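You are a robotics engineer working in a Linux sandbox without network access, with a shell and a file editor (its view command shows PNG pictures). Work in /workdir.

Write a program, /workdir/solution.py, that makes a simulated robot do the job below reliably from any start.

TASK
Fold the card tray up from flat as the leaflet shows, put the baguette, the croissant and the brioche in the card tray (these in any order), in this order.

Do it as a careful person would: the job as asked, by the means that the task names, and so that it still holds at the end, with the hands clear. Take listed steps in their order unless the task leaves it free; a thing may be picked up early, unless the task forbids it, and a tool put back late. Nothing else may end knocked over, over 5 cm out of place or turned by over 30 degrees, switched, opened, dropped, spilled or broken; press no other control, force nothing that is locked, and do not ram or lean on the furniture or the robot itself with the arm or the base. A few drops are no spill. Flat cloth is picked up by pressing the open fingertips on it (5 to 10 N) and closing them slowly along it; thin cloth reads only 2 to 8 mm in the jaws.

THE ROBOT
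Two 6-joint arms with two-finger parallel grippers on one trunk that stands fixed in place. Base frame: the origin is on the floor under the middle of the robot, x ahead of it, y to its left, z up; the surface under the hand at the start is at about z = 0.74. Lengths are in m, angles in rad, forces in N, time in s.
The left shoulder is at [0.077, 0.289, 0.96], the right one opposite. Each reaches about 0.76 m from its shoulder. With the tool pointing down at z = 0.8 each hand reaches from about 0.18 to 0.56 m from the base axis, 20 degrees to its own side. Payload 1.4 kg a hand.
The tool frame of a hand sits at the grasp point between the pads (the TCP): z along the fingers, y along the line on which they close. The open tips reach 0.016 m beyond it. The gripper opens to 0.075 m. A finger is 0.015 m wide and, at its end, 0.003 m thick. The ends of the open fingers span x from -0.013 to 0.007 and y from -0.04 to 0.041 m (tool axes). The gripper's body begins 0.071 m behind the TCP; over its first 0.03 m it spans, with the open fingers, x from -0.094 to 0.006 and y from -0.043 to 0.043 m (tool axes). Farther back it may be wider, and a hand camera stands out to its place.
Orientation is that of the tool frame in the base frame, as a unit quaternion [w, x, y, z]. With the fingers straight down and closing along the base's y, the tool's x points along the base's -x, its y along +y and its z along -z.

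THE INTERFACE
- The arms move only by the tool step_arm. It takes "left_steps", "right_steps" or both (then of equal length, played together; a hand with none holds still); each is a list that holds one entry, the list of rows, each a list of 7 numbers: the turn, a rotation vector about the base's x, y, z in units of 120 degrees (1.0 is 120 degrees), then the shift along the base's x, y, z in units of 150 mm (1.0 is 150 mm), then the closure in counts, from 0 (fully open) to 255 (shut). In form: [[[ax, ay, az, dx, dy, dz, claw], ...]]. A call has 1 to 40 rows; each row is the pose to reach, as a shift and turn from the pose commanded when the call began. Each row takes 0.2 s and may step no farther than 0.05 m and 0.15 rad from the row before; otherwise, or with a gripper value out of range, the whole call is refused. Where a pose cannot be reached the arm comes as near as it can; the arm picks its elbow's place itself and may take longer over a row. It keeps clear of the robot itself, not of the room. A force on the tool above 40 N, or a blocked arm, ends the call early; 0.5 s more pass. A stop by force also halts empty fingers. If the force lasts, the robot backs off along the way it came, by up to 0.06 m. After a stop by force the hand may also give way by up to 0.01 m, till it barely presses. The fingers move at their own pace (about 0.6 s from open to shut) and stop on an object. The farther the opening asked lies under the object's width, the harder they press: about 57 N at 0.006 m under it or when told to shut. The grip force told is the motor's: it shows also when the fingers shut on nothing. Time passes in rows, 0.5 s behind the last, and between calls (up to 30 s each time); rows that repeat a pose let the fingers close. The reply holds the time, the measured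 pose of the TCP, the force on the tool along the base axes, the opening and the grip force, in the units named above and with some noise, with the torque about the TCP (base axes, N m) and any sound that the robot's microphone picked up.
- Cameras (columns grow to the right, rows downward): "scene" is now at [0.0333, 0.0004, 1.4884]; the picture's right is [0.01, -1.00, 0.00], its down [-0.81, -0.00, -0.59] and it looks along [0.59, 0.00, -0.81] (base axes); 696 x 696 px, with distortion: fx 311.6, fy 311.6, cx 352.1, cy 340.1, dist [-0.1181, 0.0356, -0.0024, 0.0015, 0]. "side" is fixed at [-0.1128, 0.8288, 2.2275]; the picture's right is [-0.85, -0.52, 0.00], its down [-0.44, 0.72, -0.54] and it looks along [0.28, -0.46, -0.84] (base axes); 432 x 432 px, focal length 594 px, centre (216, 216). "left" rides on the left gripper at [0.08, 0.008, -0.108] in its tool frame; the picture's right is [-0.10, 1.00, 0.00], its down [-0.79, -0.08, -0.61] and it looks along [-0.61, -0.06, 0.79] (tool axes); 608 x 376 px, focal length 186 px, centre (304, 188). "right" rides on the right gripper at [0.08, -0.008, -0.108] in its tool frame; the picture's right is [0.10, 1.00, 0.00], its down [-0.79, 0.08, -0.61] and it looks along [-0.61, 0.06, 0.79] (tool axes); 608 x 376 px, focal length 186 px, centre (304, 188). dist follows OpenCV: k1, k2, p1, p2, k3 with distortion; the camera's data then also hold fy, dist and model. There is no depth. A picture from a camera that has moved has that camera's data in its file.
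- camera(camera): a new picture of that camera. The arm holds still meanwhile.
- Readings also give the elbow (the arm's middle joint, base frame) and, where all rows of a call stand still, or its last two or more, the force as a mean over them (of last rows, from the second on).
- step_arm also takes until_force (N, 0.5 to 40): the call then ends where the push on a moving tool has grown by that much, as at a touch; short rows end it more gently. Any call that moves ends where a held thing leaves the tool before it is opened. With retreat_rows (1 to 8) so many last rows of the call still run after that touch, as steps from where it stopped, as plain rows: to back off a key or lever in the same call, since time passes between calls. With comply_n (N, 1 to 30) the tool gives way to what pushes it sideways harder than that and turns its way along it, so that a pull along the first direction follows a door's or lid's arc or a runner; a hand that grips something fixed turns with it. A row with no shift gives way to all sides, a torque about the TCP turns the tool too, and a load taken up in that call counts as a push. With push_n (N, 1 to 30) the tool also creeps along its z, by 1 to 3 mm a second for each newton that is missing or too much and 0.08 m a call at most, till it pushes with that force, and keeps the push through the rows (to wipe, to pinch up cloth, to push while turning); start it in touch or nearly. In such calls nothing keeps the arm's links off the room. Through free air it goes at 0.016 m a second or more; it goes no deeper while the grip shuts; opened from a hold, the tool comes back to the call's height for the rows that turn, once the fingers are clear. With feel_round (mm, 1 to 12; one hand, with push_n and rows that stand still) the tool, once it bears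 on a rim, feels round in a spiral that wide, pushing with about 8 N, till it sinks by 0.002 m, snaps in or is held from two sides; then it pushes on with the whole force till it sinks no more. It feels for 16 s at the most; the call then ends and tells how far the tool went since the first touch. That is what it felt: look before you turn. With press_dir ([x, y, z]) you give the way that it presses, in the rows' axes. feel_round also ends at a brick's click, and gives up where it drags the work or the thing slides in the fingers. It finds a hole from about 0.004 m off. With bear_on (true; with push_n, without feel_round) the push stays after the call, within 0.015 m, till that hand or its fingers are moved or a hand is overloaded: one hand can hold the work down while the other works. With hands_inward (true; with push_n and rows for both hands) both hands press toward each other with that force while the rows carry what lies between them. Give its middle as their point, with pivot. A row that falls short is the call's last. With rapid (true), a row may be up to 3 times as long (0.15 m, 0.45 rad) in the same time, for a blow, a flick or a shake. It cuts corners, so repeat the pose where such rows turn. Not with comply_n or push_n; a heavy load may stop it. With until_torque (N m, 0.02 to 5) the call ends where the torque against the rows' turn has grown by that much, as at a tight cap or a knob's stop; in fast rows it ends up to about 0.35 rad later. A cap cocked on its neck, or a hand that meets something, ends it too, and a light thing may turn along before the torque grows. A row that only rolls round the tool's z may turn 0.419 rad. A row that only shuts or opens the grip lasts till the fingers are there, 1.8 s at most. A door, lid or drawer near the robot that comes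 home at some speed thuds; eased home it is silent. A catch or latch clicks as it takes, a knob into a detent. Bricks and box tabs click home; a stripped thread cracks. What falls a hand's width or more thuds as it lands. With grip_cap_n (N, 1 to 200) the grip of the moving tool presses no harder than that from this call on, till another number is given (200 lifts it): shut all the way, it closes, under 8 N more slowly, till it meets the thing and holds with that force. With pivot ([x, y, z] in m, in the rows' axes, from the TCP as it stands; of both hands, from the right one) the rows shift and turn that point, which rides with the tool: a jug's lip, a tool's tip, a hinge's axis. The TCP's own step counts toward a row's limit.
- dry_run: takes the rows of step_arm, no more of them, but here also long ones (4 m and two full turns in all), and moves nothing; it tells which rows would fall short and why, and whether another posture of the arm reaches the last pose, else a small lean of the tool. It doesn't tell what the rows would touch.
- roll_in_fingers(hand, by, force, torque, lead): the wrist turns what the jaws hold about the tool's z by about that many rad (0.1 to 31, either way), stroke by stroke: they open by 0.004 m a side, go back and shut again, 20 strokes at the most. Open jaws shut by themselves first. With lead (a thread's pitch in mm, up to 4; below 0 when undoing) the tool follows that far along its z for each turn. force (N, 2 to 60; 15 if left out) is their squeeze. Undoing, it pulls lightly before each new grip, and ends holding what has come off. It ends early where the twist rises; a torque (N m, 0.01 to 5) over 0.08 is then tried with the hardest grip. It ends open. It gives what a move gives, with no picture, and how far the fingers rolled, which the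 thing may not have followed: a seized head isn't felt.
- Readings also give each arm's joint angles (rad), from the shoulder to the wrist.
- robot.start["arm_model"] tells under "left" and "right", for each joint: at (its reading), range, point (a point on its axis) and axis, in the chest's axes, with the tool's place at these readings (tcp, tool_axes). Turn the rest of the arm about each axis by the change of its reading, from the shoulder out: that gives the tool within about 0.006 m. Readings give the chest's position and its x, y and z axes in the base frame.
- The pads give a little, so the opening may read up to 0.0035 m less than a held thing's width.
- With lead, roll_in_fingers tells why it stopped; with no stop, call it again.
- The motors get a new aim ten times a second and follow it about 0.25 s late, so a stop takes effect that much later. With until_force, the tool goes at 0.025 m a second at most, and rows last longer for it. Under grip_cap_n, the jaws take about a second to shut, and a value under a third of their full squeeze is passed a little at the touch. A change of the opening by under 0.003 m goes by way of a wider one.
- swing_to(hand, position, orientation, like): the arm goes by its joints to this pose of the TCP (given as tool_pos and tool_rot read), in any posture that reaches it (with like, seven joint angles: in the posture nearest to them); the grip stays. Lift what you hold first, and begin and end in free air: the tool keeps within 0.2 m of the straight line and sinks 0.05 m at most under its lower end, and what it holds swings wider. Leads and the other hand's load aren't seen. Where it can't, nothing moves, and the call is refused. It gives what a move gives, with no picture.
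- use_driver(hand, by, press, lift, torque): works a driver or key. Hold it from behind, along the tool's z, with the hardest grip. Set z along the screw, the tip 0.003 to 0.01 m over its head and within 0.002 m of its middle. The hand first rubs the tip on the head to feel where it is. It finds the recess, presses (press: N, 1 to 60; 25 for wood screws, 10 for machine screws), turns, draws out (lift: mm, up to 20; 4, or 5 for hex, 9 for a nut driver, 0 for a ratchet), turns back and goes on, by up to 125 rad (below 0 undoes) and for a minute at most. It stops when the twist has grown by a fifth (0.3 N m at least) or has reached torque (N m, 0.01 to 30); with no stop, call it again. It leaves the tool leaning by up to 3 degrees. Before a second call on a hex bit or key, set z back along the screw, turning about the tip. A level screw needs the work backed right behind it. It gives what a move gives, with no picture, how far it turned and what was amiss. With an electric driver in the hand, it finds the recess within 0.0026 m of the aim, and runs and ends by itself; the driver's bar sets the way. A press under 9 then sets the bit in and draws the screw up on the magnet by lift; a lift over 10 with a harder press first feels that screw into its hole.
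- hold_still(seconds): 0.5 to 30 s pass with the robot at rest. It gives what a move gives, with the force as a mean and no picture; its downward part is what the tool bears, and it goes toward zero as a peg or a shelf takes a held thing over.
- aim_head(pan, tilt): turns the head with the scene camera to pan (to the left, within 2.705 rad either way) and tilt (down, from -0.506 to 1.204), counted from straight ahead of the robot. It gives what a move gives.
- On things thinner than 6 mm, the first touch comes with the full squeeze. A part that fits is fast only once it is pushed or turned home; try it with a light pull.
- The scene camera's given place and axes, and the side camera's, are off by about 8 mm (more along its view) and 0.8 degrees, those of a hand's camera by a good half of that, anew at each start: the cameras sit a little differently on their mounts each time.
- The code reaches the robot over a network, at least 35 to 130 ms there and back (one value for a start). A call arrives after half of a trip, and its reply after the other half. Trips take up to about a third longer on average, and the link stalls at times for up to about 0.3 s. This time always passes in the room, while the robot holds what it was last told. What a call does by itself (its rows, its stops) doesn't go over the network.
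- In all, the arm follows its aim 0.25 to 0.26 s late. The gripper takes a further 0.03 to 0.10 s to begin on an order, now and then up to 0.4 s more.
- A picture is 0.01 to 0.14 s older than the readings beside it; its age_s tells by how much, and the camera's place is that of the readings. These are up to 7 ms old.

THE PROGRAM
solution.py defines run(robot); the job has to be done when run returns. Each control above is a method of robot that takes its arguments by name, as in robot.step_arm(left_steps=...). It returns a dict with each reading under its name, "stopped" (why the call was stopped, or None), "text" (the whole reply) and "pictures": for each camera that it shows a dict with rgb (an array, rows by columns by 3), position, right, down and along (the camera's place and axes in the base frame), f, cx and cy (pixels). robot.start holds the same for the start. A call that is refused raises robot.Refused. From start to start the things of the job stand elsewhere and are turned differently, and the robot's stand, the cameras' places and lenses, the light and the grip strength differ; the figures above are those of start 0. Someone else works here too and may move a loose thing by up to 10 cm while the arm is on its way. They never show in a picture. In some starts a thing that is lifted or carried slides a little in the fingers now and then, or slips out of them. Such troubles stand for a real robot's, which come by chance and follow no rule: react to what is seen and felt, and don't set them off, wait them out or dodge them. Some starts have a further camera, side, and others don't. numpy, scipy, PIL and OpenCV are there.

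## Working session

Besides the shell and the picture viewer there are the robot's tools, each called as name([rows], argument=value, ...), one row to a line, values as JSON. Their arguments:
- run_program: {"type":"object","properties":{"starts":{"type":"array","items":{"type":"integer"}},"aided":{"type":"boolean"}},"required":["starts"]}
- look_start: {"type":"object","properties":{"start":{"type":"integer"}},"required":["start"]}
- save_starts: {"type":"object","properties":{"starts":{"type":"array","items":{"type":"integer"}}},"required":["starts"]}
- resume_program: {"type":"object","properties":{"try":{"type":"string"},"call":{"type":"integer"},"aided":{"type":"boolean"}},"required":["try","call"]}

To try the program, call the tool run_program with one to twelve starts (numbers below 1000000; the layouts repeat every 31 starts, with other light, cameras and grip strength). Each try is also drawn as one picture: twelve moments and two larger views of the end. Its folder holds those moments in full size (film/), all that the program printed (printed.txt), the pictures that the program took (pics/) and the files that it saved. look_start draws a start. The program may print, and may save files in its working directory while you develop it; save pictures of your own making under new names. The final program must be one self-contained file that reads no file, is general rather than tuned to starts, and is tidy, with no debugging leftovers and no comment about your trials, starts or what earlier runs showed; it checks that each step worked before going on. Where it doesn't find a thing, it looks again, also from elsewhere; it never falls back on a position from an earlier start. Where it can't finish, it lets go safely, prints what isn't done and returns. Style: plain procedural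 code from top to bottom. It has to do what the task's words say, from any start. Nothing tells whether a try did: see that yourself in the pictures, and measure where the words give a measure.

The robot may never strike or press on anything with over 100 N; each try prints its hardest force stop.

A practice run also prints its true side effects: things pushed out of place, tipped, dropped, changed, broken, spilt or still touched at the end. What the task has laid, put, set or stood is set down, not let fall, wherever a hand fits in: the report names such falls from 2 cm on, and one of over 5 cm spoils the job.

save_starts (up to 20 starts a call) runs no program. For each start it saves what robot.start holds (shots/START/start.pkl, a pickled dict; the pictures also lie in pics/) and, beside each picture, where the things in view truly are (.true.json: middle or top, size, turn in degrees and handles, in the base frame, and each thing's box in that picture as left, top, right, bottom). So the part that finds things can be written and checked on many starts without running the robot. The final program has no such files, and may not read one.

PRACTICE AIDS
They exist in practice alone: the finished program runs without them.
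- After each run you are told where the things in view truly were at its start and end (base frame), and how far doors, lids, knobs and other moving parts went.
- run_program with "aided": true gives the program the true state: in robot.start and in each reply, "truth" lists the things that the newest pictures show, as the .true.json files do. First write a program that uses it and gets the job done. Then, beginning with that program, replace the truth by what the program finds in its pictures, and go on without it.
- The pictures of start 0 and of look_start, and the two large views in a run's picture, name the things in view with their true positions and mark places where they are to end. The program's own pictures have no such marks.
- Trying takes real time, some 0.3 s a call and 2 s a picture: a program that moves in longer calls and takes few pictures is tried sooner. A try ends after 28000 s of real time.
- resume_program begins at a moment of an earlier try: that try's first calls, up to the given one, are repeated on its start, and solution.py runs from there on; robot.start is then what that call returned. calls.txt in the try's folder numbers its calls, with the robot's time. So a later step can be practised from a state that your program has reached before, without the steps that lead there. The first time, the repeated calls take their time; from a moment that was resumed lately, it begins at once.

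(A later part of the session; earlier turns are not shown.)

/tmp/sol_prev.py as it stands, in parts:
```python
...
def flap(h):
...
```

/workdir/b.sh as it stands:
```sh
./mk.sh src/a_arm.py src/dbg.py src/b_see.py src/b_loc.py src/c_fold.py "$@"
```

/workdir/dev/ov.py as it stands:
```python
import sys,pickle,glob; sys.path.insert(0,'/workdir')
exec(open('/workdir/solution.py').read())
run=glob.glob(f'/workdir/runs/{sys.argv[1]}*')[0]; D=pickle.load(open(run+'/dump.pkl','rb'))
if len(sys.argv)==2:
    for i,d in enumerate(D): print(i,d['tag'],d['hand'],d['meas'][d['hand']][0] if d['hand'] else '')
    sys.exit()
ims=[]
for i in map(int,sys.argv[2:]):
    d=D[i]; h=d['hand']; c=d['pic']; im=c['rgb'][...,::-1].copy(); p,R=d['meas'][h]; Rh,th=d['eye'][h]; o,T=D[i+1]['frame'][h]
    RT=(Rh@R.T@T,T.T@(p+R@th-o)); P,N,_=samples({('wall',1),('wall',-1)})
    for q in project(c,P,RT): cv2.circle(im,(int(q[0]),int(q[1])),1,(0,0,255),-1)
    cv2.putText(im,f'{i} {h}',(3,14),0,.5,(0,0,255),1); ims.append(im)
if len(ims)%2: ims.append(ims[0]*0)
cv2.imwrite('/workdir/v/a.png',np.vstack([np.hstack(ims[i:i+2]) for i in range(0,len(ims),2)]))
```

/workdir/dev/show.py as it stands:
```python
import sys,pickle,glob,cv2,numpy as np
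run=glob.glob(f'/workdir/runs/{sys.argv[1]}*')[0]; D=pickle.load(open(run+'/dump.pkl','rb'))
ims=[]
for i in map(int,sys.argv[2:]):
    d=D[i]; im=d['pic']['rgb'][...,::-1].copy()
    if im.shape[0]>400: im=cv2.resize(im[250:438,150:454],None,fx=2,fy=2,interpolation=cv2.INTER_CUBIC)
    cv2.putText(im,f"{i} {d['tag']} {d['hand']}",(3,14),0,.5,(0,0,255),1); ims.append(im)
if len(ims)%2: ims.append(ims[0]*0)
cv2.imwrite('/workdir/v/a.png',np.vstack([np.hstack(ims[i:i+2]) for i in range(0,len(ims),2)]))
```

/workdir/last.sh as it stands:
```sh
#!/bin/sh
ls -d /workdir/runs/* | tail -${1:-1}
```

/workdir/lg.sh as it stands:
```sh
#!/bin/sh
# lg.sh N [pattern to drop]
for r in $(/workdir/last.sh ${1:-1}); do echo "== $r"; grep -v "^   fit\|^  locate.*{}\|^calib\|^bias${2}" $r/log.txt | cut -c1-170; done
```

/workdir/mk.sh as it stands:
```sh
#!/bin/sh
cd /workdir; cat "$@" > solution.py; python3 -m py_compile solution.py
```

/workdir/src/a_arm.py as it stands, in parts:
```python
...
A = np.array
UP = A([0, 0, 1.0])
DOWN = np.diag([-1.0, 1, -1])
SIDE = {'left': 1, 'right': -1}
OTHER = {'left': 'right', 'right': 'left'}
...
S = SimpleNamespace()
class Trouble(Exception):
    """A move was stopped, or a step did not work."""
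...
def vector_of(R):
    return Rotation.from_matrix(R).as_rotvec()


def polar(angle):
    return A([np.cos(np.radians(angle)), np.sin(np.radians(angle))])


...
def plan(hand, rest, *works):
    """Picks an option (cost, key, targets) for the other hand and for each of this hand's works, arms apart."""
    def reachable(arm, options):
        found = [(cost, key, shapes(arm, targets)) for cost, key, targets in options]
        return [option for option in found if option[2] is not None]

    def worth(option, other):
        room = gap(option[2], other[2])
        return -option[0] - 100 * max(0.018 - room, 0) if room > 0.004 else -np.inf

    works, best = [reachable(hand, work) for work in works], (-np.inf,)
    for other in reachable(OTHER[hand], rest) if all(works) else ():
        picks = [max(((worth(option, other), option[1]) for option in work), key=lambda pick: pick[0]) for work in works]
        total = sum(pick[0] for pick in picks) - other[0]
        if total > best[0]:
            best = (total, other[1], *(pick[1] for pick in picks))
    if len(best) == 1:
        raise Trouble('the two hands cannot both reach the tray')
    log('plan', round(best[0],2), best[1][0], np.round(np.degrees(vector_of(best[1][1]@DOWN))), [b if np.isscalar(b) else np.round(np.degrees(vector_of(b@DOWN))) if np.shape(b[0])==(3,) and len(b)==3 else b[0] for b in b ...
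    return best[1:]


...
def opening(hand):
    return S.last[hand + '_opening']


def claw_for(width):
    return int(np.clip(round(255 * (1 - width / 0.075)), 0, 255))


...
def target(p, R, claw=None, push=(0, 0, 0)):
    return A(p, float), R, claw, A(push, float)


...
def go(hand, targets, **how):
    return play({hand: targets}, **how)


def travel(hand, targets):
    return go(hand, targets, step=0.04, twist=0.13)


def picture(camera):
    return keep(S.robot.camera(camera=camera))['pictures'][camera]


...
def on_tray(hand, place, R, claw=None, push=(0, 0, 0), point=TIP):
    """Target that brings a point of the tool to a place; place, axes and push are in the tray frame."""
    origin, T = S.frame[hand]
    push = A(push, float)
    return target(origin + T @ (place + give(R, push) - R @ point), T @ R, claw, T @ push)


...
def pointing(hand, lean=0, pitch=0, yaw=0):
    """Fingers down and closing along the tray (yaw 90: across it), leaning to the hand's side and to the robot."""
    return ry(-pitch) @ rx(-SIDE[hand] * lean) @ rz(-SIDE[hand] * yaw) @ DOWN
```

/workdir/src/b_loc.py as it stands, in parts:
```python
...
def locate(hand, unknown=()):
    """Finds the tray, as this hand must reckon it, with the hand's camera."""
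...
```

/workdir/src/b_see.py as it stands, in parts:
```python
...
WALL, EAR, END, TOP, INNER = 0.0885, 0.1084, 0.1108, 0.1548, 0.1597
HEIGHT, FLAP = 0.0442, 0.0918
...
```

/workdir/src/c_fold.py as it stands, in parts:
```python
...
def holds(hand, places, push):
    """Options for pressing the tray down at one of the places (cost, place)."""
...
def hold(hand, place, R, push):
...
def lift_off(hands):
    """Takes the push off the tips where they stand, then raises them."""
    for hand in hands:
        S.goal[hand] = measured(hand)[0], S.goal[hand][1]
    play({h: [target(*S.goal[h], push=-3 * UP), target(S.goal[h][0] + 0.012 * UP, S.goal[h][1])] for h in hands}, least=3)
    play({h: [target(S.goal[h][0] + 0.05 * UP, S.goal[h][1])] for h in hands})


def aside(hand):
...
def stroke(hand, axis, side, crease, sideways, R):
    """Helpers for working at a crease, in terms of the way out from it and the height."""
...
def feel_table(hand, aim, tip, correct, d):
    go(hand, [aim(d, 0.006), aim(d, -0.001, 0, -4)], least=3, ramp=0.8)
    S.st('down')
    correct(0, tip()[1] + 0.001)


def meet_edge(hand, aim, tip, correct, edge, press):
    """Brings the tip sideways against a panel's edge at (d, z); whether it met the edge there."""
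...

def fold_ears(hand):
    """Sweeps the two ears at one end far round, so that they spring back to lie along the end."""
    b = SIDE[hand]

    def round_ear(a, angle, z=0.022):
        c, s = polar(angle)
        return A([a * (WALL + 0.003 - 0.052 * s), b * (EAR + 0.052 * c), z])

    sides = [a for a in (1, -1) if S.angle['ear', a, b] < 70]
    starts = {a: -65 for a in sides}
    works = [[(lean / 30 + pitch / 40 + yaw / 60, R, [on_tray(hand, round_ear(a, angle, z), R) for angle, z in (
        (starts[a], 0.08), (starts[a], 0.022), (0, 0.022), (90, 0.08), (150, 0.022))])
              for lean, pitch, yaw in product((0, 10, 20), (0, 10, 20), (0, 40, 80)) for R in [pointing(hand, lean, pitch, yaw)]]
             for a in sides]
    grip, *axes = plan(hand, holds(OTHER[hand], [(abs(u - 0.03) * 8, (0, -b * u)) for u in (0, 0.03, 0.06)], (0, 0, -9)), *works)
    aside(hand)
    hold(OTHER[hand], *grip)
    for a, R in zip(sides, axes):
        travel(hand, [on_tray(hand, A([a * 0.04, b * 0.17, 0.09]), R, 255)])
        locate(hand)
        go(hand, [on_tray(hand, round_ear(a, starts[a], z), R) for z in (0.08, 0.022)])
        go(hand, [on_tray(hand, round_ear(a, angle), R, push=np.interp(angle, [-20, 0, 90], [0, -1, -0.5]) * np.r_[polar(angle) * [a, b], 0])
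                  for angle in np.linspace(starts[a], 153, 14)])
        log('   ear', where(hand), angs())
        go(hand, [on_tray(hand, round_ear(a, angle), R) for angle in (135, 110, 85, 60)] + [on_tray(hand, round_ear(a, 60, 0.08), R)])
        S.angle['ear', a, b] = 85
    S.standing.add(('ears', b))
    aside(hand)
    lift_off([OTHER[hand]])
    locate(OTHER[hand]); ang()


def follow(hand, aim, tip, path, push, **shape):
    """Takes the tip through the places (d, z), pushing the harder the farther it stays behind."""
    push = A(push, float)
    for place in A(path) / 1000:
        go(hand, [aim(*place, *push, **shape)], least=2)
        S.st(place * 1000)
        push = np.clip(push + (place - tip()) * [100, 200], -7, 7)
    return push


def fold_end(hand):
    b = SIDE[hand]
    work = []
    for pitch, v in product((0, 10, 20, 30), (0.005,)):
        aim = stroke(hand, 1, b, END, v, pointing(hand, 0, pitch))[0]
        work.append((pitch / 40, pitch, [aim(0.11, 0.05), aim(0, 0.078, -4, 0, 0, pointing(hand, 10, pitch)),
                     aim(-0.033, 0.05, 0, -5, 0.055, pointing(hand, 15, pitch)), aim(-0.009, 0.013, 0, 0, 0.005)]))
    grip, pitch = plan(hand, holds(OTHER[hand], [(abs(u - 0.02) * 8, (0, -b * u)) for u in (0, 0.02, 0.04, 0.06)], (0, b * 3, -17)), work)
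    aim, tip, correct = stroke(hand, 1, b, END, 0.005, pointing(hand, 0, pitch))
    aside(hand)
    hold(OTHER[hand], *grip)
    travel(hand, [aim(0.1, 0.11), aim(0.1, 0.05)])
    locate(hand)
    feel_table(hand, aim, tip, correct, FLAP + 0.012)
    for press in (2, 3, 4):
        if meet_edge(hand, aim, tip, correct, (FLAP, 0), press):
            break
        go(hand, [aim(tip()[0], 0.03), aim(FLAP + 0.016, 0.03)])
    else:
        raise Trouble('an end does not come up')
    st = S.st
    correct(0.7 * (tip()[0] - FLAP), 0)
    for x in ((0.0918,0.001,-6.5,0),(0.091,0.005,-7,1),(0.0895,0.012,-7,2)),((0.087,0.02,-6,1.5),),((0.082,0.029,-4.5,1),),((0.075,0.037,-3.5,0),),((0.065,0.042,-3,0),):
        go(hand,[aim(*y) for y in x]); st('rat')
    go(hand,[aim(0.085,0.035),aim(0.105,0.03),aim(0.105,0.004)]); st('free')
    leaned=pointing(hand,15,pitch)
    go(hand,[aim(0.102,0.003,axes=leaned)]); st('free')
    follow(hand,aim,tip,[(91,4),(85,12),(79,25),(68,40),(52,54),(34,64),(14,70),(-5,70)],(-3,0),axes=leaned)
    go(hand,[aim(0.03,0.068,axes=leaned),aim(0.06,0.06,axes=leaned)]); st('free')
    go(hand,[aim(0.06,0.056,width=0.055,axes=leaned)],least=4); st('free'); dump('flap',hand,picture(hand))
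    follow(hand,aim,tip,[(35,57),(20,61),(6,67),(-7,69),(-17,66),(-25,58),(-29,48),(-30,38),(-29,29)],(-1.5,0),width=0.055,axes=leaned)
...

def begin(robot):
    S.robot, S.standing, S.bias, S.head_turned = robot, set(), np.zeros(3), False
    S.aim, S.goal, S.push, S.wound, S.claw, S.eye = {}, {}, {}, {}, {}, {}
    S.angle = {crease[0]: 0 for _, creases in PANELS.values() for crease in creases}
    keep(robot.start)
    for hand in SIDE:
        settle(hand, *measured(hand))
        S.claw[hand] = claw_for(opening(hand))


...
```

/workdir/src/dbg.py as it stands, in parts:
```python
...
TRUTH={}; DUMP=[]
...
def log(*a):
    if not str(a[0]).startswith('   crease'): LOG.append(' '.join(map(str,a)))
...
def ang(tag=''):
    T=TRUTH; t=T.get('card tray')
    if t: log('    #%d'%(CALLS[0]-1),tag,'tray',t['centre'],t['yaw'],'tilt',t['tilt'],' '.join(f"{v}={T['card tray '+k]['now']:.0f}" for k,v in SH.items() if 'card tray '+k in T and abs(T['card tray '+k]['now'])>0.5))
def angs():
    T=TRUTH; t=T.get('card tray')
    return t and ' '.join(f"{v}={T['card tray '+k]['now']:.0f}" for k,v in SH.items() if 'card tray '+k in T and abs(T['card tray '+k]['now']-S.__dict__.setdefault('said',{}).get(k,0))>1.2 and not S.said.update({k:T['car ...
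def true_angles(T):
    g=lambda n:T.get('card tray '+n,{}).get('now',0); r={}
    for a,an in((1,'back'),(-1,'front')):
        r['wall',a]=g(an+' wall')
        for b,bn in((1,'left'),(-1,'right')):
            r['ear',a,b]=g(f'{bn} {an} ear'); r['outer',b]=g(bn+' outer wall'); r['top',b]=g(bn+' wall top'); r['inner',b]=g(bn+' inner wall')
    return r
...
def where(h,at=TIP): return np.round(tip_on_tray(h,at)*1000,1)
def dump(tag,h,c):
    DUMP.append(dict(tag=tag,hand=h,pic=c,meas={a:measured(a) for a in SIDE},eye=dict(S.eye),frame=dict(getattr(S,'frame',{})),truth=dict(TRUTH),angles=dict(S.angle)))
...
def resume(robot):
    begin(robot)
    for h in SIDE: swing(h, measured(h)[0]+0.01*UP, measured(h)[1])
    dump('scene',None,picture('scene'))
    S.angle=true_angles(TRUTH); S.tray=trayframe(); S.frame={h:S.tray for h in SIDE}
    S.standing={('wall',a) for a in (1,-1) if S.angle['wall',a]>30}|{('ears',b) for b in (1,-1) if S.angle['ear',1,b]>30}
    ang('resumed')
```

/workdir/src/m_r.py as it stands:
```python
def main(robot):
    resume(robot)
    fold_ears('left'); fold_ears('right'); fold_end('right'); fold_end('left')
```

View /workdir/v/a.png

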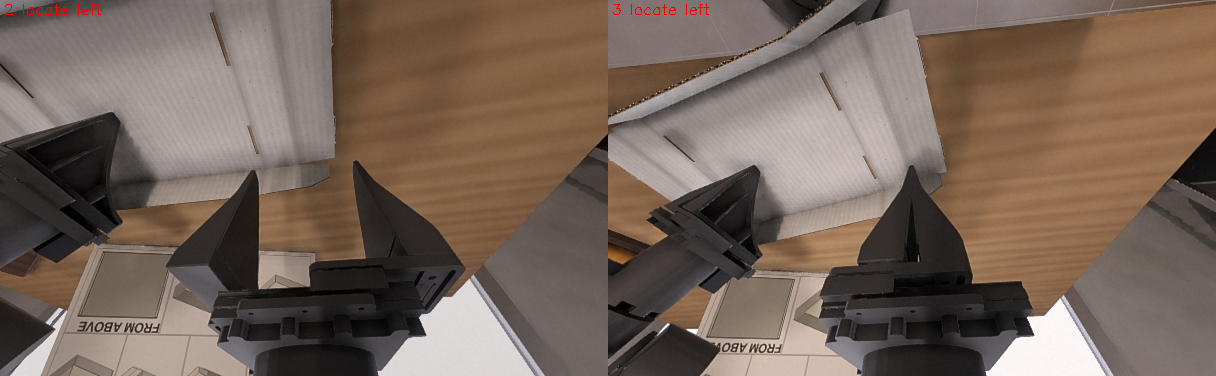

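```bash
cd /workdir; python3 - <<'E'
s=open('src/c_fold.py').read()
a=s.index('def fold_ears(hand):'); b=s.index('def follow(')
new='''def fold_ears(hand):
    """Sweeps the two ears at one end far round, so that they spring back to lie along the end.

    The first push is low and far out, or the wall would tip in and jam the ear on the flap.
    """
    b = SIDE[hand]

    def sweep(a, angle, poses, z=None, push=0):
        (c, s), done = polar(angle), np.interp(angle, [35, 125], [0, 1])
        radius, z = 0.07 - 0.012 * done, z or np.interp(angle, [-5, 40], [0.008, 0.018])
        return on_tray(hand, A([a * (WALL + 0.003 - radius * s), b * (EAR + radius * c), z]),
                       pointing(hand, *(poses[0] + done * (poses[1] - poses[0]))), 255, push * A([-a * c, -b * s, 0]))

    def options(a):
        last = [(lean / 30 + pitch / 30 + yaw / 100, (lean, pitch, yaw)) for lean, pitch, yaw in product((0, 10, 20), (0, 10, 20), (0, 45))]
        pairs = [(cost, A([pose, pose])) for cost, pose in last] if a > 0 else [
            (cost + (15 - pitch) / 10, A([(0, pitch, 90), pose])) for cost, pose in last for pitch in (15, 8, 0)]
        return [(cost, poses, [sweep(a, angle, poses, z) for angle, z in ((-42, 0.08), (-42, 0), (35, 0), (80, 0), (155, 0))]) for cost, poses in pairs]

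    sides = [a for a in (1, -1) if S.angle['ear', a, b] < 70]
    grip, *chosen = plan(hand, holds(OTHER[hand], [(abs(u - 0.03) * 8, (0, -b * u)) for u in (0, 0.03, 0.06)], (0, 0, -9)), *map(options, sides))
    log(chosen)
    aside(hand)
    hold(OTHER[hand], *grip)
    for a, poses in zip(sides, chosen):
        travel(hand, [on_tray(hand, A([a * 0.04, b * 0.17, 0.09]), pointing(hand, *poses[1]), 255)])
        locate(hand)
        go(hand, [sweep(a, -42, poses, 0.08), sweep(a, -42, poses)])
        log('   ear', where(hand), angs())
        go(hand, [sweep(a, angle, poses, push=0.5) for angle in range(-30, 31, 15)])
        log('   ear', where(hand), angs())
        go(hand, [sweep(a, angle, poses, push=0.5) for angle in range(45, 156, 11)])
        log('   ear', where(hand), angs())
        go(hand, [sweep(a, angle, poses[[1, 1]]) for angle in (135, 110, 85, 65)] + [sweep(a, 65, poses[[1, 1]], 0.08)])
        S.angle['ear', a, b] = 85
    S.standing.add(('ears', b))
    aside(hand)
    lift_off([OTHER[hand]])
    locate(OTHER[hand]); ang()


'''
s=s[:a]+new+s[b:]
open('src/c_fold.py','w').write(s)
s=open('src/a_arm.py').read()
a=s.index("    log('plan'"); b=s.index('\n',a)
s=s[:a]+"    log('plan', round(best[0],2), best[1][0], np.round(np.degrees(vector_of(best[1][1]@DOWN))), [b if np.isscalar(b) else b[0] for b in best[2:]])"+s[b:]
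open('src/a_arm.py','w').write(s)
E
./b.sh src/m_r.py
```

```text
(no output)
```

resume_program(try="045_start1", call=127, aided=true)

```text
start 1: the program ran to its end; ended at 437 s after 167 calls; force stops 0; side effects: none; picture: runs/047_start1/film.png
truly, at the start (base frame, m): card tray middle [0.413, 0.098, 0.741], turned -84.0 degrees; baguette middle [0.496, -0.276, 0.77], turned -59.0 degrees; card tray inside top [0.417, 0.098, 0.742], turned -84.0 degrees; croissant middle [0.587, -0.426, 0.771], turned -59.0 degrees; brioche middle [0.515, -0.365, 0.78], turned -59.0 degrees; card tray front wall middle [0.303, 0.086, 0.741], turned to 0.0 degrees (shut 90.0, open 0.0); card tray right front ear middle [0.32, -0.061, 0.741], turned to 0.0 degrees (shut 90.0, open 0.0); card tray right outer wall middle [0.427, -0.035, 0.741], turned to 0.0 degrees (shut 90.0, open 0.0); card tray right wall top middle [0.43, -0.059, 0.741], turned to 0.0 degrees (shut 90.0, open 0.0); card tray right inner wall middle [0.432, -0.083, 0.741], turned to 0.0 degrees (shut 90.0, open 0.0); card tray left front ear middle [0.289, 0.233, 0.741], turned to 0.0 degrees (shut 90.0, open 0.0); card tray left outer wall middle [0.4, 0.23, 0.741], turned to 0.0 degrees (shut 90.0, open 0.0); card tray left wall top middle [0.397, 0.254, 0.741], turned to 0.0 degrees (shut 90.0, open 0.0); card tray back wall middle [0.523, 0.109, 0.741], turned to 0.0 degrees (shut 90.0, open 0.0); card tray right back ear middle [0.537, -0.038, 0.741], turned to 0.0 degrees (shut 90.0, open 0.0); card tray left inner wall middle [0.394, 0.278, 0.741], turned to 0.0 degrees (shut 90.0, open 0.0)
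truly, at the end (base frame, m): card tray middle [0.389, 0.106, 0.741], turned -90.0 degrees; baguette middle [0.496, -0.276, 0.77], turned -59.0 degrees; card tray inside top [0.393, 0.106, 0.742], turned -90.0 degrees; croissant middle [0.587, -0.426, 0.771], turned -59.0 degrees; brioche middle [0.515, -0.365, 0.78], turned -59.0 degrees; card tray right back ear middle [0.442, -0.006, 0.77], turned to 85.0 degrees (shut 90.0, open 0.0); card tray right front ear middle [0.337, -0.009, 0.763], turned to 79.3 degrees (shut 90.0, open 0.0); card tray right outer wall middle [0.388, -0.027, 0.741], turned to 0.0 degrees (shut 90.0, open 0.0); card tray front wall middle [0.299, 0.107, 0.763], turned to 87.5 degrees (shut 90.0, open 0.0); card tray back wall middle [0.482, 0.105, 0.763], turned to 77.1 degrees (shut 90.0, open 0.0); card tray right wall top middle [0.388, -0.051, 0.741], turned to 0.3 degrees (shut 90.0, open 0.0); card tray left wall top middle [0.39, 0.244, 0.778], turned to 57.8 degrees (shut 90.0, open 0.0); card tray left inner wall middle [0.39, 0.227, 0.794], turned to 29.2 degrees (shut 90.0, open 0.0); card tray right inner wall middle [0.387, -0.075, 0.741], turned to 0.4 degrees (shut 90.0, open 0.0); card tray left outer wall middle [0.39, 0.231, 0.758], turned to 51.1 degrees (shut 90.0, open 0.0); card tray left front ear middle [0.34, 0.216, 0.763], turned to 88.6 degrees (shut 90.0, open 0.0)
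truly, parts that move: card tray front wall turns from 90 (shut) to 0 (open) degrees: 0 at the start, 0 to 91.5 on the way, 87.5 at the end; card tray right front ear turns from 90 (shut) to 0 (open) degrees: 0 at the start, -9.5 to 154.3 on the way, 79.3 at the end; card tray right outer wall turns from 90 (shut) to 0 (open) degrees: 0 at the start, 0 to 4.1 on the way, 0 at the end; card tray right wall top turns from 90 (shut) to 0 (open) degrees: 0 at the start, 0 to 5.7 on the way, 0.3 at the end; card tray right inner wall turns from 90 (shut) to 0 (open) degrees: 0 at the start, -0.1 to 5.4 on the way, 0.4 at the end; card tray left front ear turns from 90 (shut) to 0 (open) degrees: 0 at the start, -9.5 to 171.7 on the way, 88.6 at the end; card tray left outer wall turns from 90 (shut) to 0 (open) degrees: 0 at the start, 0 to 91 on the way, 51.1 at the end; card tray left wall top turns from 90 (shut) to 0 (open) degrees: 0 at the start, 0 to 103.9 on the way, 57.8 at the end
```

```bash
cd /workdir; ./lg.sh 1
```

```text
== /workdir/runs/047_start1
    #3 resumed tray [0.387, 0.11, 0.741] -89.0 tilt 0 F=87 B=76 RFe=-10 LFe=-10
plan -0.29 [ 0.    -0.06   0.001] [25.  0.  0.] [array([0, 0, 0]), array([ 0, 15, 90])]
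[array([[0, 0, 0],
       [0, 0, 0]]), array([[ 0, 15, 90],
       [ 0,  0,  0]])]
hold [  0.9 -62.6   2.2] [-1.2, -1.5, 9.4]
   ear [136.2 162.1   8.9] F=87 B=76 RFe=-10 LFe=-10
   ear [ 48.4 168.1  11.1] B=78 LBe=41
   ear [68.9 56.6 21.6] B=61 LBe=172
   ear [-148.1  167.1    7.9] LBe=90
   ear [-54.9 165.3  17.1] F=92 LFe=45
   ear [-70.1  58.2  15.4] F=83 LFe=172
    #36  tray [0.391, 0.105, 0.741] -90.0 tilt 0 F=84 B=62 RFe=-9 LFe=89 LBe=90 Li=1
plan -2.55 [0.    0.03  0.001] [-25.   0.   0.] [array([ 0, 20,  0]), array([ 0,  0, 90])]
[array([[ 0, 20,  0],
       [ 0, 20,  0]]), array([[ 0,  0, 90],
       [ 0, 10,  0]])]
hold [-0.7 32.9  2.4] [2.2, 0.0, 9.5]
   ear [ 134.6 -161.8    8.6] F=84 LFe=89
   ear [  52.1 -168.9   10.1] B=82 RBe=46
   ear [ 70.3 -53.2  22.3] B=72 RBe=166
   ear [-141.9 -164.1    7.4] RBe=85
   ear [ -51.3 -164.9   18.9] F=91 RFe=56
   ear [-68.5 -58.1  10.8] F=85 RFe=154
    #60  tray [0.389, 0.106, 0.741] -91.0 tilt 0 F=84 B=72 RFe=80 RBe=85 LFe=88 LBe=90 Li=1
plan -0.21 [0.    0.04  0.001] [-25.   0.   0.] [0]
hold [-4.2 42.   2. ] [3.4, 1.5, 15.2]
   down [106.4  -1.5] [ 0.1 -5. ] 0.0 RFe=80
   push [85.9  0.2] [-4.3 -1.5] 0.0 
   rat [89.1 11.7] [-7.2  2.9] 0.0 Ro=2 Rt=5 Ri=4
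   rat [88.8 16.4] [-5.   2.2] 0.0 Ro=4
   rat [60.1 32. ] [-0.5  3.5] 0.0 Ro=0 Rt=0 Ri=0
   rat [58.9 37.7] [0.4 2. ] 0.0 
   rat [50.3 45.2] [-0.1 -0.8] 0.0 
   free [107.7   3.4] [-0.4 -2.4] 0.0 
   free [104.2  -1.6] [-0.1  2.2] 0.0 
   [91.  4.] [81.9  7.4] [-0.7 -0.6] 0.0 
   [85. 12.] [79.6 12.1] [-0.4  0.4] 0.0 
   [79. 25.] [73.7 21.9] [0.4 1.9] 0.0 
   [68. 40.] [64.1 38.1] [0.5 1.7] 0.0 
   [52. 54.] [47.9 52.9] [0.4 0.4] 0.0 
   [34. 64.] [31.  67.3] [ 0.4 -0.4] 0.0 
   [14. 70.] [13.1 71.4] [ 0.3 -0.5] 0.0 
   [-5. 70.] [-3.7 69.5] [ 0.2 -0.4] 0.0 
   free [62.  53.6] [0.3 2.4] 0.0 
   free [61.8 50.5] [0.  1.9] 55.1 
   [35. 57.] [30.4 61.7] [-0.4 -1. ] 55.1 
   [20. 61.] [17.7 61.2] [ 0.2 -0. ] 55.1 
   [ 6. 67.] [ 2.6 67.1] [ 0.1 -0.8] 55.1 
   [-7. 69.] [-8.2 68.7] [-0.2 -0.9] 55.1 
   [-17.  66.] [-16.3  65.7] [-0.6 -1.8] 55.1 
   [-25.  58.] [-25.4  57.2] [-0.7 -1.4] 55.1 
   [-29.  48.] [-29.1  45.9] [-0.6 -1.3] 55.1 
   [-30.  38.] [-31.1  39.6] [-0.7 -2. ] 55.1 
   [-29.  29.] [-28.6  28.9] [-0.4 -1. ] 55.1 
   0.045 [-21.9  13.8] [ 0.3 -1.7] 45.1 
   0.033 [-14.5   9.6] [-0.  -1.9] 33.2 
   0.02 [-10.9  11.9] [ 0.3 -0.3] 20.1 
   shut [-5.2 12.3] [-0.5 -0.1] 0.2 RBe=90
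   open [-16.8  13. ] [0.1 1.6] 25.2 RBe=85
   up [-14.9  79.7] [-0.1  2.7] 25.2 
    #113  tray [0.389, 0.106, 0.741] -90.0 tilt 0 F=84 B=72 RFe=79 RBe=85 LFe=88 LBe=90
plan -0.21 [ 0.    -0.04   0.001] [25.  0.  0.] [0]
hold [ -1.6 -44.3   1.7] [2.6, -2.7, 17.8]
   down [105.2  -0.7] [ 0.3 -6.4] 0.0 
   push [89.6 -0.2] [-6.5 -1. ] 0.0 
   rat [89.1 14.5] [-6.2  2.6] 0.0 Lo=4 Lt=6 Li=6
   rat [87.6 21.6] [-5.4  2.6] 0.0 Lo=7 Lt=8 Li=7
   rat [83.5 31. ] [-5.3  2. ] 0.0 Lo=10 Lt=11 Li=10
   rat [79.7 37.2] [-4.8  2. ] 0.0 Lt=14 Li=14
   rat [71.9 43.3] [-4.9  1.8] 0.0 Lo=8 Lt=30 Li=16
   free [107.7   3.7] [ 0.3 -2.3] 0.0 Lo=0 Lt=12 Li=2
   free [105.3   4. ] [-0.8  0.3] 0.0 
   [91.  4.] [88.6  3.3] [-2.9  0.1] 0.0 Lt=10
   [85. 12.] [86.8 10.5] [-3.3  1.4] 0.0 Lt=16 Li=4
   [79. 25.] [80.2 26.4] [-3.6  1.1] 0.0 Lo=4 Lt=25 Li=9
   [68. 40.] [69.4 40.9] [-3.7  0.9] 0.0 Lo=9 Lt=34 Li=14
   [52. 54.] [48.2 52.9] [-2.3  2.6] 0.0 Lo=14 Lt=56
   [34. 64.] [30.2 63.4] [-2.   2.7] 0.0 Lo=28 Lt=61
   [14. 70.] [10.2 71. ] [-1.7  1.9] 0.0 Lo=46 Li=13
   [-5. 70.] [-9.  70.8] [-1.  -1.3] 0.0 Lo=62
   free [60.9 60.7] [-0.  -1.8] 0.0 Lo=29 Lt=32 Li=4
   free [60.4 56.4] [ 0.3 -0.3] 55.4 
   [35. 57.] [32.8 55.6] [-1.4  1. ] 55.3 Lo=40 Lt=49 Li=8
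   [20. 61.] [19.9 61.4] [-1.6  1.1] 55.3 Lo=52
   [ 6. 67.] [ 6.1 65.2] [-1.5  1.5] 55.3 Lo=65
   [-7. 69.] [-7.2 67.5] [-1.5  1.9] 55.3 Lo=76 Lt=47
   [-17.  66.] [-16.9  66.8] [-1.5 -3.1] 55.3 LBe=96 Lo=84
   [-25.  58.] [-25.7  61.9] [-1.6 -3.9] 55.4 LFe=90 LBe=104 Lo=90 Lt=51
   [-29.  48.] [-30.8  53. ] [-1.6 -4.8] 55.4 B=78 LFe=93 LBe=109 Lt=64 Li=12
   [-30.  38.] [-32.   42.1] [-1.6 -5.4] 55.3 B=87 LFe=95 Lo=91 Lt=84
   [-29.  29.] [-29.9  32.2] [-0.8 -5.2] 55.4 F=87 B=91 LFe=93 LBe=101 Lt=102 Li=14
   0.045 [-31.2  30.7] [ 0.7 -7.7] 45.6 Li=16
   0.033 [-30.4  29.5] [ 2. -9.] 32.6 Lt=100 Li=19
   0.02 [-19.4  22.4] [ 1.3 -5.2] 20.1 LFe=92 LBe=94 Lt=104 Li=43
   shut [-13.2  21.1] [ 0.1 -6.5] 13.1 B=87 LFe=90 LBe=90 Lo=90 Lt=101 Li=60
   open [-20.9  17.6] [ 0.5 -4.4] 25.2 B=86 Li=50
   up [-14.8  81.9] [0.2 3.2] 25.0 B=77 LBe=86 Lo=51 Lt=58 Li=29
    #167  tray [0.389, 0.106, 0.741] -90.0 tilt 0 F=88 B=77 RFe=79 RBe=85 LFe=89 LBe=86 Lo=51 Lt=58 Li=29
```

```bash
cd /workdir; head -3 runs/047_start1/calls.txt; sed -n '184,190p' runs/047_start1/calls.txt; tail -2 runs/047_start1/calls.txt; python3 dev/ov.py 047 | tail -8; python3 dev/show.py 047 18 19 20 21 22 17
```

```text
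1 1.9 s swing_to
2 2.9 s swing_to
3 3.0 s camera
184 314.6 s step_arm
185 316.5 s step_arm
186 317.7 s step_arm
187 317.8 s camera
188 319.2 s step_arm
189 320.6 s step_arm
190 320.6 s camera
293 437.2 s step_arm
294 437.3 s camera
15 locate left [0.3846 0.154  0.8153]
16 locate right [0.3893 0.0534 0.8095]
17 locate left [0.3836 0.3209 0.8042]
18 flap left [0.3936 0.3086 0.8045]
19 flap left [0.3934 0.2183 0.7796]
20 flap left [0.3932 0.2086 0.7779]
21 flap left [0.3931 0.211  0.7771]
22 locate right [0.3894 0.0514 0.8112]
```

View /workdir/v/a.png

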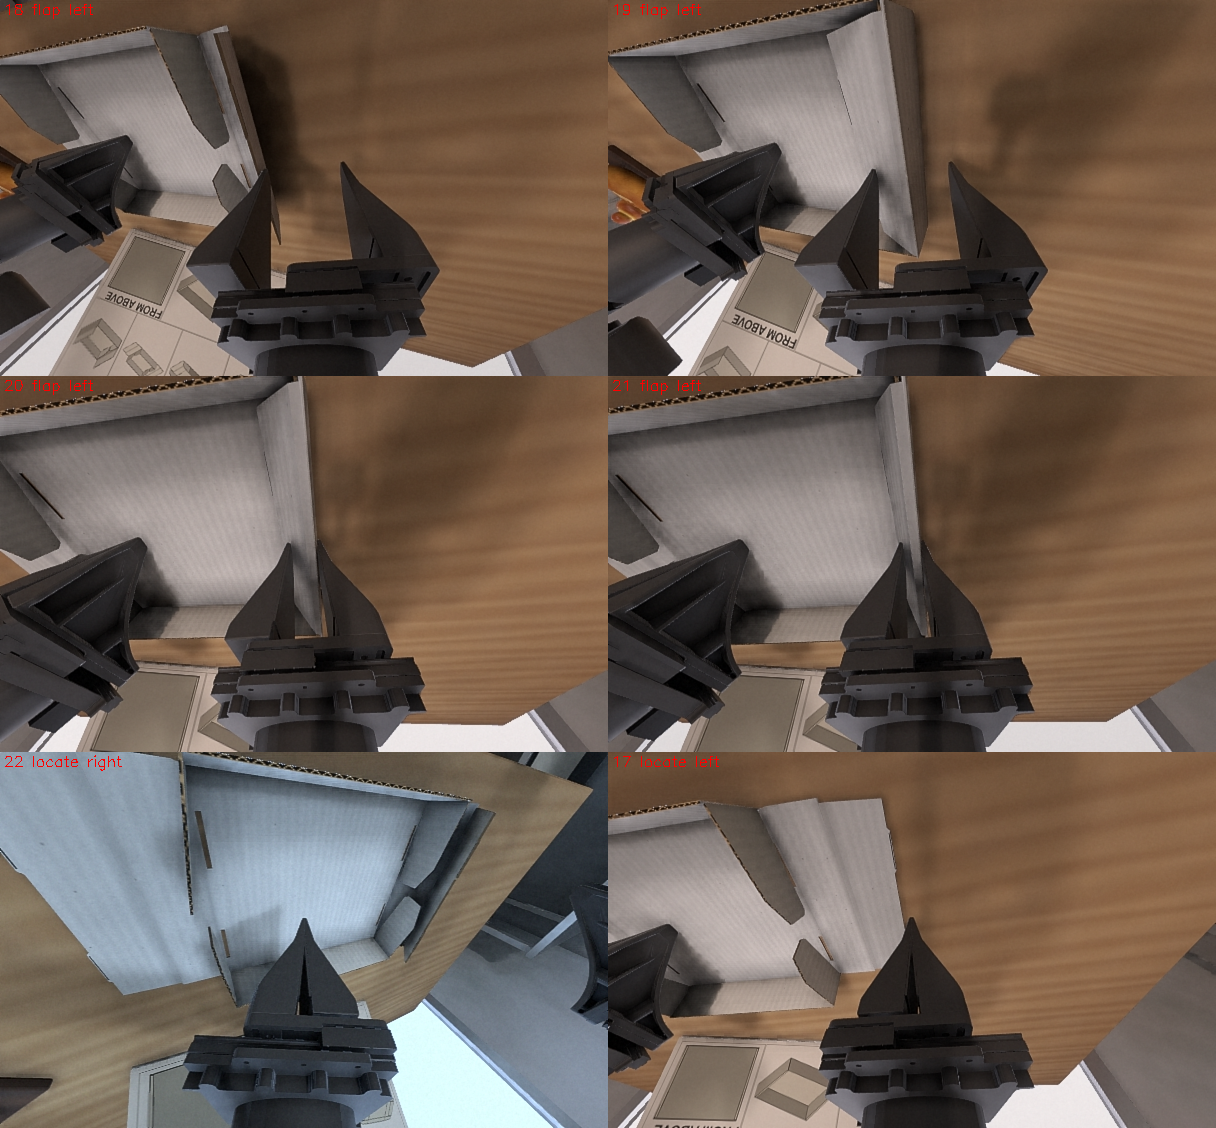

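```bash
cd /workdir; python3 - <<'E'
s=open('src/c_fold.py').read()
a=s.index('def follow('); b=s.index('def begin(robot):')
new='''def follow(hand, aim, tip, path, push, **shape):
    """Takes the tip through the places (d, z in mm), pushing the harder the farther it stays behind. Gives the pushes."""
    pushes = [A(push, float)]
    for place in A(path) / 1000:
        go(hand, [aim(*place, *pushes[-1], **shape)], least=2)
        S.st(place * 1000)
        pushes.append(np.clip(pushes[-1] + (place - tip()) * [100, 200], -7, 7))
    return A(pushes[1:])


def raise_end(hand, aim, tip, correct, leaned):
    """Pushes the flap's edge toward its creases, so that friction holds it, and carries it up."""
    feel_table(hand, aim, tip, correct, FLAP + 0.012)
    for attempt in range(6):
        if meet_edge(hand, aim, tip, correct, (FLAP, 0), 2 + attempt % 3) and not attempt:
            correct(0.7 * (tip()[0] - FLAP), 0)
        go(hand, [aim(*step) for step in ((FLAP, 0.001, -8, 0), (0.091, 0.005, -9, 1), (0.089, 0.012, -9.5, 2),
                                          (0.086, 0.02, -8, 1.5), (0.081, 0.029, -5.5, 1))], ramp=4)
        S.st('rise')
        if tip()[0] > 0.062:
            pushes = follow(hand, aim, tip, [(68, 41), (52, 54), (34, 64), (14, 70), (-5, 70)], (-4, 0), axes=leaned)
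            log('pushes', pushes[:, 0])
            if pushes[2:, 0].mean() < -0.9:
                return
        go(hand, [aim(tip()[0], 0.085), aim(FLAP + 0.03, 0.085), aim(FLAP + 0.025, 0.02)])
    raise Trouble('an end does not come up')


def fold_end(hand):
    b = SIDE[hand]
    work = []
    for pitch, v in product((0, 10, 20, 30), (0.005,)):
        aim = stroke(hand, 1, b, END, v, pointing(hand, 0, pitch))[0]
        work.append((pitch / 40, pitch, [aim(0.11, 0.05), aim(0, 0.078, -4, 0, 0, pointing(hand, 10, pitch)),
                     aim(-0.033, 0.05, 0, -5, 0.055, pointing(hand, 15, pitch)), aim(-0.009, 0.013, 0, 0, 0.005)]))
    grip, pitch = plan(hand, holds(OTHER[hand], [(abs(u - 0.02) * 8, (0, -b * u)) for u in (0, 0.02, 0.04, 0.06)], (0, b * 4, -18)), work)
    aim, tip, correct = stroke(hand, 1, b, END, 0.005, pointing(hand, 0, pitch))
    leaned = pointing(hand, 15, pitch)
    aside(hand)
    hold(OTHER[hand], *grip)
    travel(hand, [aim(0.1, 0.11), aim(0.1, 0.05)])
    locate(hand)
    st = S.st
    if S.angle['outer', b] < 20:
        raise_end(hand, aim, tip, correct, leaned)
        go(hand,[aim(0.03,0.068,axes=leaned)])
    go(hand,[aim(0.06,0.06,axes=leaned),aim(0.06,0.056,width=0.055,axes=leaned)],least=4); st('free')
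    follow(hand,aim,tip,[(35,57),(20,61),(6,66),(-8,68),(-19,65),(-27,55),(-31,44),(-31,33),(-29,24)],(-1.5,0),width=0.055,axes=leaned)
    for d,z,w,lean in ((-0.028,0.02,0.04,8),(-0.024,0.013,0.026,0)):
        go(hand,[aim(d,z,1,-6,w,pointing(hand,lean,pitch))],least=3); st(w)
    for k in range(4):
        q=aim(-0.0095,0.009,0,-4,0.009); go(hand,[(q[0],q[1],255,q[3])],least=5); st('shut'); dump('flap',hand,picture(hand))
        if opening(hand)<0.008: break
        w=opening(hand)+0.008
        go(hand,[aim(-w+0.001,0.006,0,-7,w)],least=4); st('down')
    go(hand,[(q[0],q[1],claw_for(0.025),q[3]*0)],least=3); st('open')
    go(hand,[target(q[0]+0.07*UP,q[1])]); st('up'); aside(hand); lift_off([OTHER[hand]]); dump('locate',OTHER[hand],picture(OTHER[hand]))
    S.angle.update({(name, b): 90 for name in ('outer', 'top', 'inner')}); ang()


'''
s=s[:a]+new+s[b:]
open('src/c_fold.py','w').write(s)
E
cat > src/m_r.py <<'E'
def main(robot):
    resume(robot)
    fold_end('right'); S.angle=true_angles(TRUTH); fold_end('left')
E
./b.sh src/m_r.py
```

```text
(no output)
```

resume_program(try="047_start1", call=187, aided=true)

```text
start 1: the program ran to its end; ended at 437 s after 99 calls; force stops 0; side effects: none; picture: runs/048_start1/film.png
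truly, at the start (base frame, m): card tray middle [0.413, 0.098, 0.741], turned -84.0 degrees; baguette middle [0.496, -0.276, 0.77], turned -59.0 degrees; card tray inside top [0.417, 0.098, 0.742], turned -84.0 degrees; croissant middle [0.587, -0.426, 0.771], turned -59.0 degrees; brioche middle [0.515, -0.365, 0.78], turned -59.0 degrees; card tray front wall middle [0.303, 0.086, 0.741], turned to 0.0 degrees (shut 90.0, open 0.0); card tray right front ear middle [0.32, -0.061, 0.741], turned to 0.0 degrees (shut 90.0, open 0.0); card tray right outer wall middle [0.427, -0.035, 0.741], turned to 0.0 degrees (shut 90.0, open 0.0); card tray right wall top middle [0.43, -0.059, 0.741], turned to 0.0 degrees (shut 90.0, open 0.0); card tray right inner wall middle [0.432, -0.083, 0.741], turned to 0.0 degrees (shut 90.0, open 0.0); card tray left front ear middle [0.289, 0.233, 0.741], turned to 0.0 degrees (shut 90.0, open 0.0); card tray left outer wall middle [0.4, 0.23, 0.741], turned to 0.0 degrees (shut 90.0, open 0.0); card tray left wall top middle [0.397, 0.254, 0.741], turned to 0.0 degrees (shut 90.0, open 0.0); card tray back wall middle [0.523, 0.109, 0.741], turned to 0.0 degrees (shut 90.0, open 0.0); card tray right back ear middle [0.537, -0.038, 0.741], turned to 0.0 degrees (shut 90.0, open 0.0); card tray left inner wall middle [0.394, 0.278, 0.741], turned to 0.0 degrees (shut 90.0, open 0.0)
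truly, at the end (base frame, m): card tray middle [0.388, 0.105, 0.741], turned -91.0 degrees; baguette middle [0.496, -0.276, 0.77], turned -59.0 degrees; card tray inside top [0.392, 0.105, 0.742], turned -91.0 degrees; croissant middle [0.587, -0.426, 0.771], turned -59.0 degrees; brioche middle [0.515, -0.365, 0.78], turned -59.0 degrees; card tray right front ear middle [0.336, -0.01, 0.765], turned to 79.3 degrees (shut 90.0, open 0.0); card tray right back ear middle [0.445, -0.007, 0.773], turned to 85.0 degrees (shut 90.0, open 0.0); card tray right outer wall middle [0.387, -0.028, 0.742], turned to 2.4 degrees (shut 90.0, open 0.0); card tray front wall middle [0.298, 0.106, 0.763], turned to 84.2 degrees (shut 90.0, open 0.0); card tray back wall middle [0.484, 0.104, 0.762], turned to 72.3 degrees (shut 90.0, open 0.0); card tray right wall top middle [0.387, -0.052, 0.744], turned to 29.0 degrees (shut 90.0, open 0.0); card tray left inner wall middle [0.39, 0.282, 0.756], turned to 0.1 degrees (shut 90.0, open 0.0); card tray right inner wall middle [0.387, -0.072, 0.758], turned to 3.1 degrees (shut 90.0, open 0.0); card tray left wall top middle [0.39, 0.262, 0.742], turned to 34.1 degrees (shut 90.0, open 0.0); card tray left front ear middle [0.338, 0.215, 0.765], turned to 88.3 degrees (shut 90.0, open 0.0); card tray left outer wall middle [0.39, 0.238, 0.741], turned to 0.0 degrees (shut 90.0, open 0.0)
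truly, parts that move: card tray front wall turns from 90 (shut) to 0 (open) degrees: 0 at the start, 0 to 91.5 on the way, 84.2 at the end; card tray right front ear turns from 90 (shut) to 0 (open) degrees: 0 at the start, -9.5 to 154.3 on the way, 79.3 at the end; card tray right outer wall turns from 90 (shut) to 0 (open) degrees: 0 at the start, 0 to 18.1 on the way, 2.4 at the end; card tray right wall top turns from 90 (shut) to 0 (open) degrees: 0 at the start, -0.2 to 64.2 on the way, 29 at the end; card tray right inner wall turns from 90 (shut) to 0 (open) degrees: 0 at the start, -0.1 to 17.2 on the way, 3.1 at the end; card tray left front ear turns from 90 (shut) to 0 (open) degrees: 0 at the start, -9.5 to 171.7 on the way, 88.3 at the end; card tray left outer wall turns from 90 (shut) to 0 (open) degrees: 0 at the start, 0 to 13.8 on the way, 0 at the end; card tray left wall top turns from 90 (shut) to 0 (open) degrees: 0 at the start, 0 to 68 on the way, 34.1 at the end
```

```bash
cd /workdir; ./lg.sh 1
```

```text
== /workdir/runs/048_start1
    #3 resumed tray [0.389, 0.106, 0.741] -91.0 tilt 0 F=84 B=72 RFe=80 RBe=85 LFe=88 LBe=90 Li=1
plan -0.21 [0.    0.04  0.001] [-25.   0.   0.] [0]
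hold [-3.6 39.5  1.3] [-0.1, 3.6, 16.8]
   down [105.4   0.4] [-0.1 -6.5] 0.0 F=84 B=72 RFe=80 RBe=85 LFe=88 LBe=90
   push [88.3  0.8] [-4.7 -1.5] 0.0 
   rise [50.4 36. ] [-0.1  2.2] 0.0 
   push [90.7  0.5] [-5.1 -1.1] 0.0 
   rise [84.6 30.8] [-6.2  1.8] 0.0 Ro=7 Rt=13 Ri=12
   [68. 41.] [80.5 35.7] [-5.6  3.3] 0.0 Ro=10 Rt=15 Ri=14
   [52. 54.] [38.9 58.1] [-1.2  2. ] 0.0 Ro=18 Rt=64 Ri=17
   [34. 64.] [15.9 73.3] [-0.3 -0.8] 0.0 Ro=2 Rt=29 Ri=3
   [14. 70.] [ 5.  70.6] [ 0.4 -0.9] 0.0 
   [-5. 70.] [-7.9 69.1] [-0.  -1.1] 0.0 
pushes [-5.2491 -3.9385 -2.1263 -1.2287 -0.9375]
   free [60.7 51. ] [0.6 3.1] 54.6 
   [35. 57.] [29.2 60.6] [-0.2 -0.6] 54.6 
   [20. 61.] [17.8 62. ] [-0.4 -1.2] 54.6 
   [ 6. 66.] [ 4.2 66. ] [-0.  -0.4] 54.6 
   [-8. 68.] [-8.6 67.4] [ 0.2 -0.3] 54.6 
   [-19.  65.] [-18.8  64.5] [-0.2 -1. ] 54.6 
   [-27.  55.] [-28.1  54.5] [-0.6 -1.2] 54.6 
   [-31.  44.] [-31.8  45.4] [-0.7 -1.8] 54.6 
   [-31.  33.] [-28.5  32. ] [-0.7 -1.5] 54.6 
   [-29.  24.] [-29.1  24.6] [-0.2 -1.7] 54.6 
   0.04 [-20.6  10.9] [ 0.6 -3.9] 39.4 Ro=-0
   0.026 [-10.3   7.1] [-0.4 -4.7] 25.5 Ro=2
   shut [-1.9  7.4] [-0.6 -1.8] 0.0 RBe=89
   open [-23.8   9.4] [-0.   1.3] 25.0 RBe=86
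   up [-13.8  74.5] [0.3 2.9] 25.0 
    #58  tray [0.389, 0.105, 0.741] -90.0 tilt 0 F=84 B=72 RFe=79 RBe=85 LFe=88 LBe=89 Ro=2 Rt=29 Ri=3
plan -0.21 [ 0.    -0.04   0.001] [25.  0.  0.] [0]
hold [ -2.6 -41.4   1.3] [1.7, -3.1, 18.9]
   down [104.4  -0.5] [ 0.3 -6.6] 0.0 
   push [88.3  0.8] [-6.2  0.8] 0.0 
   rise [82.9 30.6] [-6.4  2.4] 0.0 Lo=8 Lt=13 Li=12
   [68. 41.] [79.  37.5] [-5.8  2.9] 0.0 Lo=11 Lt=15 Li=14
   [52. 54.] [40.3 55.9] [-2.4  3. ] 0.0 Lo=14 Lt=68
   [34. 64.] [18.5 63.2] [-0.  3.] 0.0 Lo=0 Lt=34 Li=0
   [14. 70.] [ 1.7 71. ] [0.1 1.8] 0.0 
   [-5. 70.] [-10.4  68.6] [ 0.  -0.3] 0.0 
pushes [-5.1016 -3.9347 -2.3817 -1.1489 -0.6118]
   free [60.5 56.3] [ 0.4 -0.4] 55.1 
   [35. 57.] [27.6 55.7] [-0.1  1.6] 55.1 
   [20. 61.] [14.9 61.3] [0.3 2.2] 55.1 
   [ 6. 66.] [ 2.1 65.9] [0.4 2.2] 55.1 
   [-8. 68.] [-10.1  65.7] [0.3 2.5] 55.1 
   [-19.  65.] [-18.4  62.7] [-0.1 -0.7] 55.1 
   [-27.  55.] [-27.1  57. ] [-0.7 -1.3] 55.1 
   [-31.  44.] [-30.5  44.1] [-0.3 -1.5] 55.1 
   [-31.  33.] [-29.7  34.6] [-0.4 -1.2] 55.1 
   [-29.  24.] [-29.4  25. ] [-0.1 -0.7] 55.1 
   0.04 [-19.9   8.6] [ 0.1 -1.2] 40.1 
   0.026 [-19.1   2.5] [ 0.5 -1. ] 26.2 
   shut [-1.9  2.4] [ 0.3 -3.2] 0.0 
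   open [-8.4  2.9] [-1.4  2.6] 25.0 
   up [-18.3  76.2] [-0.   3.3] 25.0 
    #99  tray [0.388, 0.105, 0.741] -91.0 tilt 0 F=84 B=72 RFe=79 RBe=85 LFe=88 LBe=90 Ro=2 Rt=29 Ri=3 Lt=34
```

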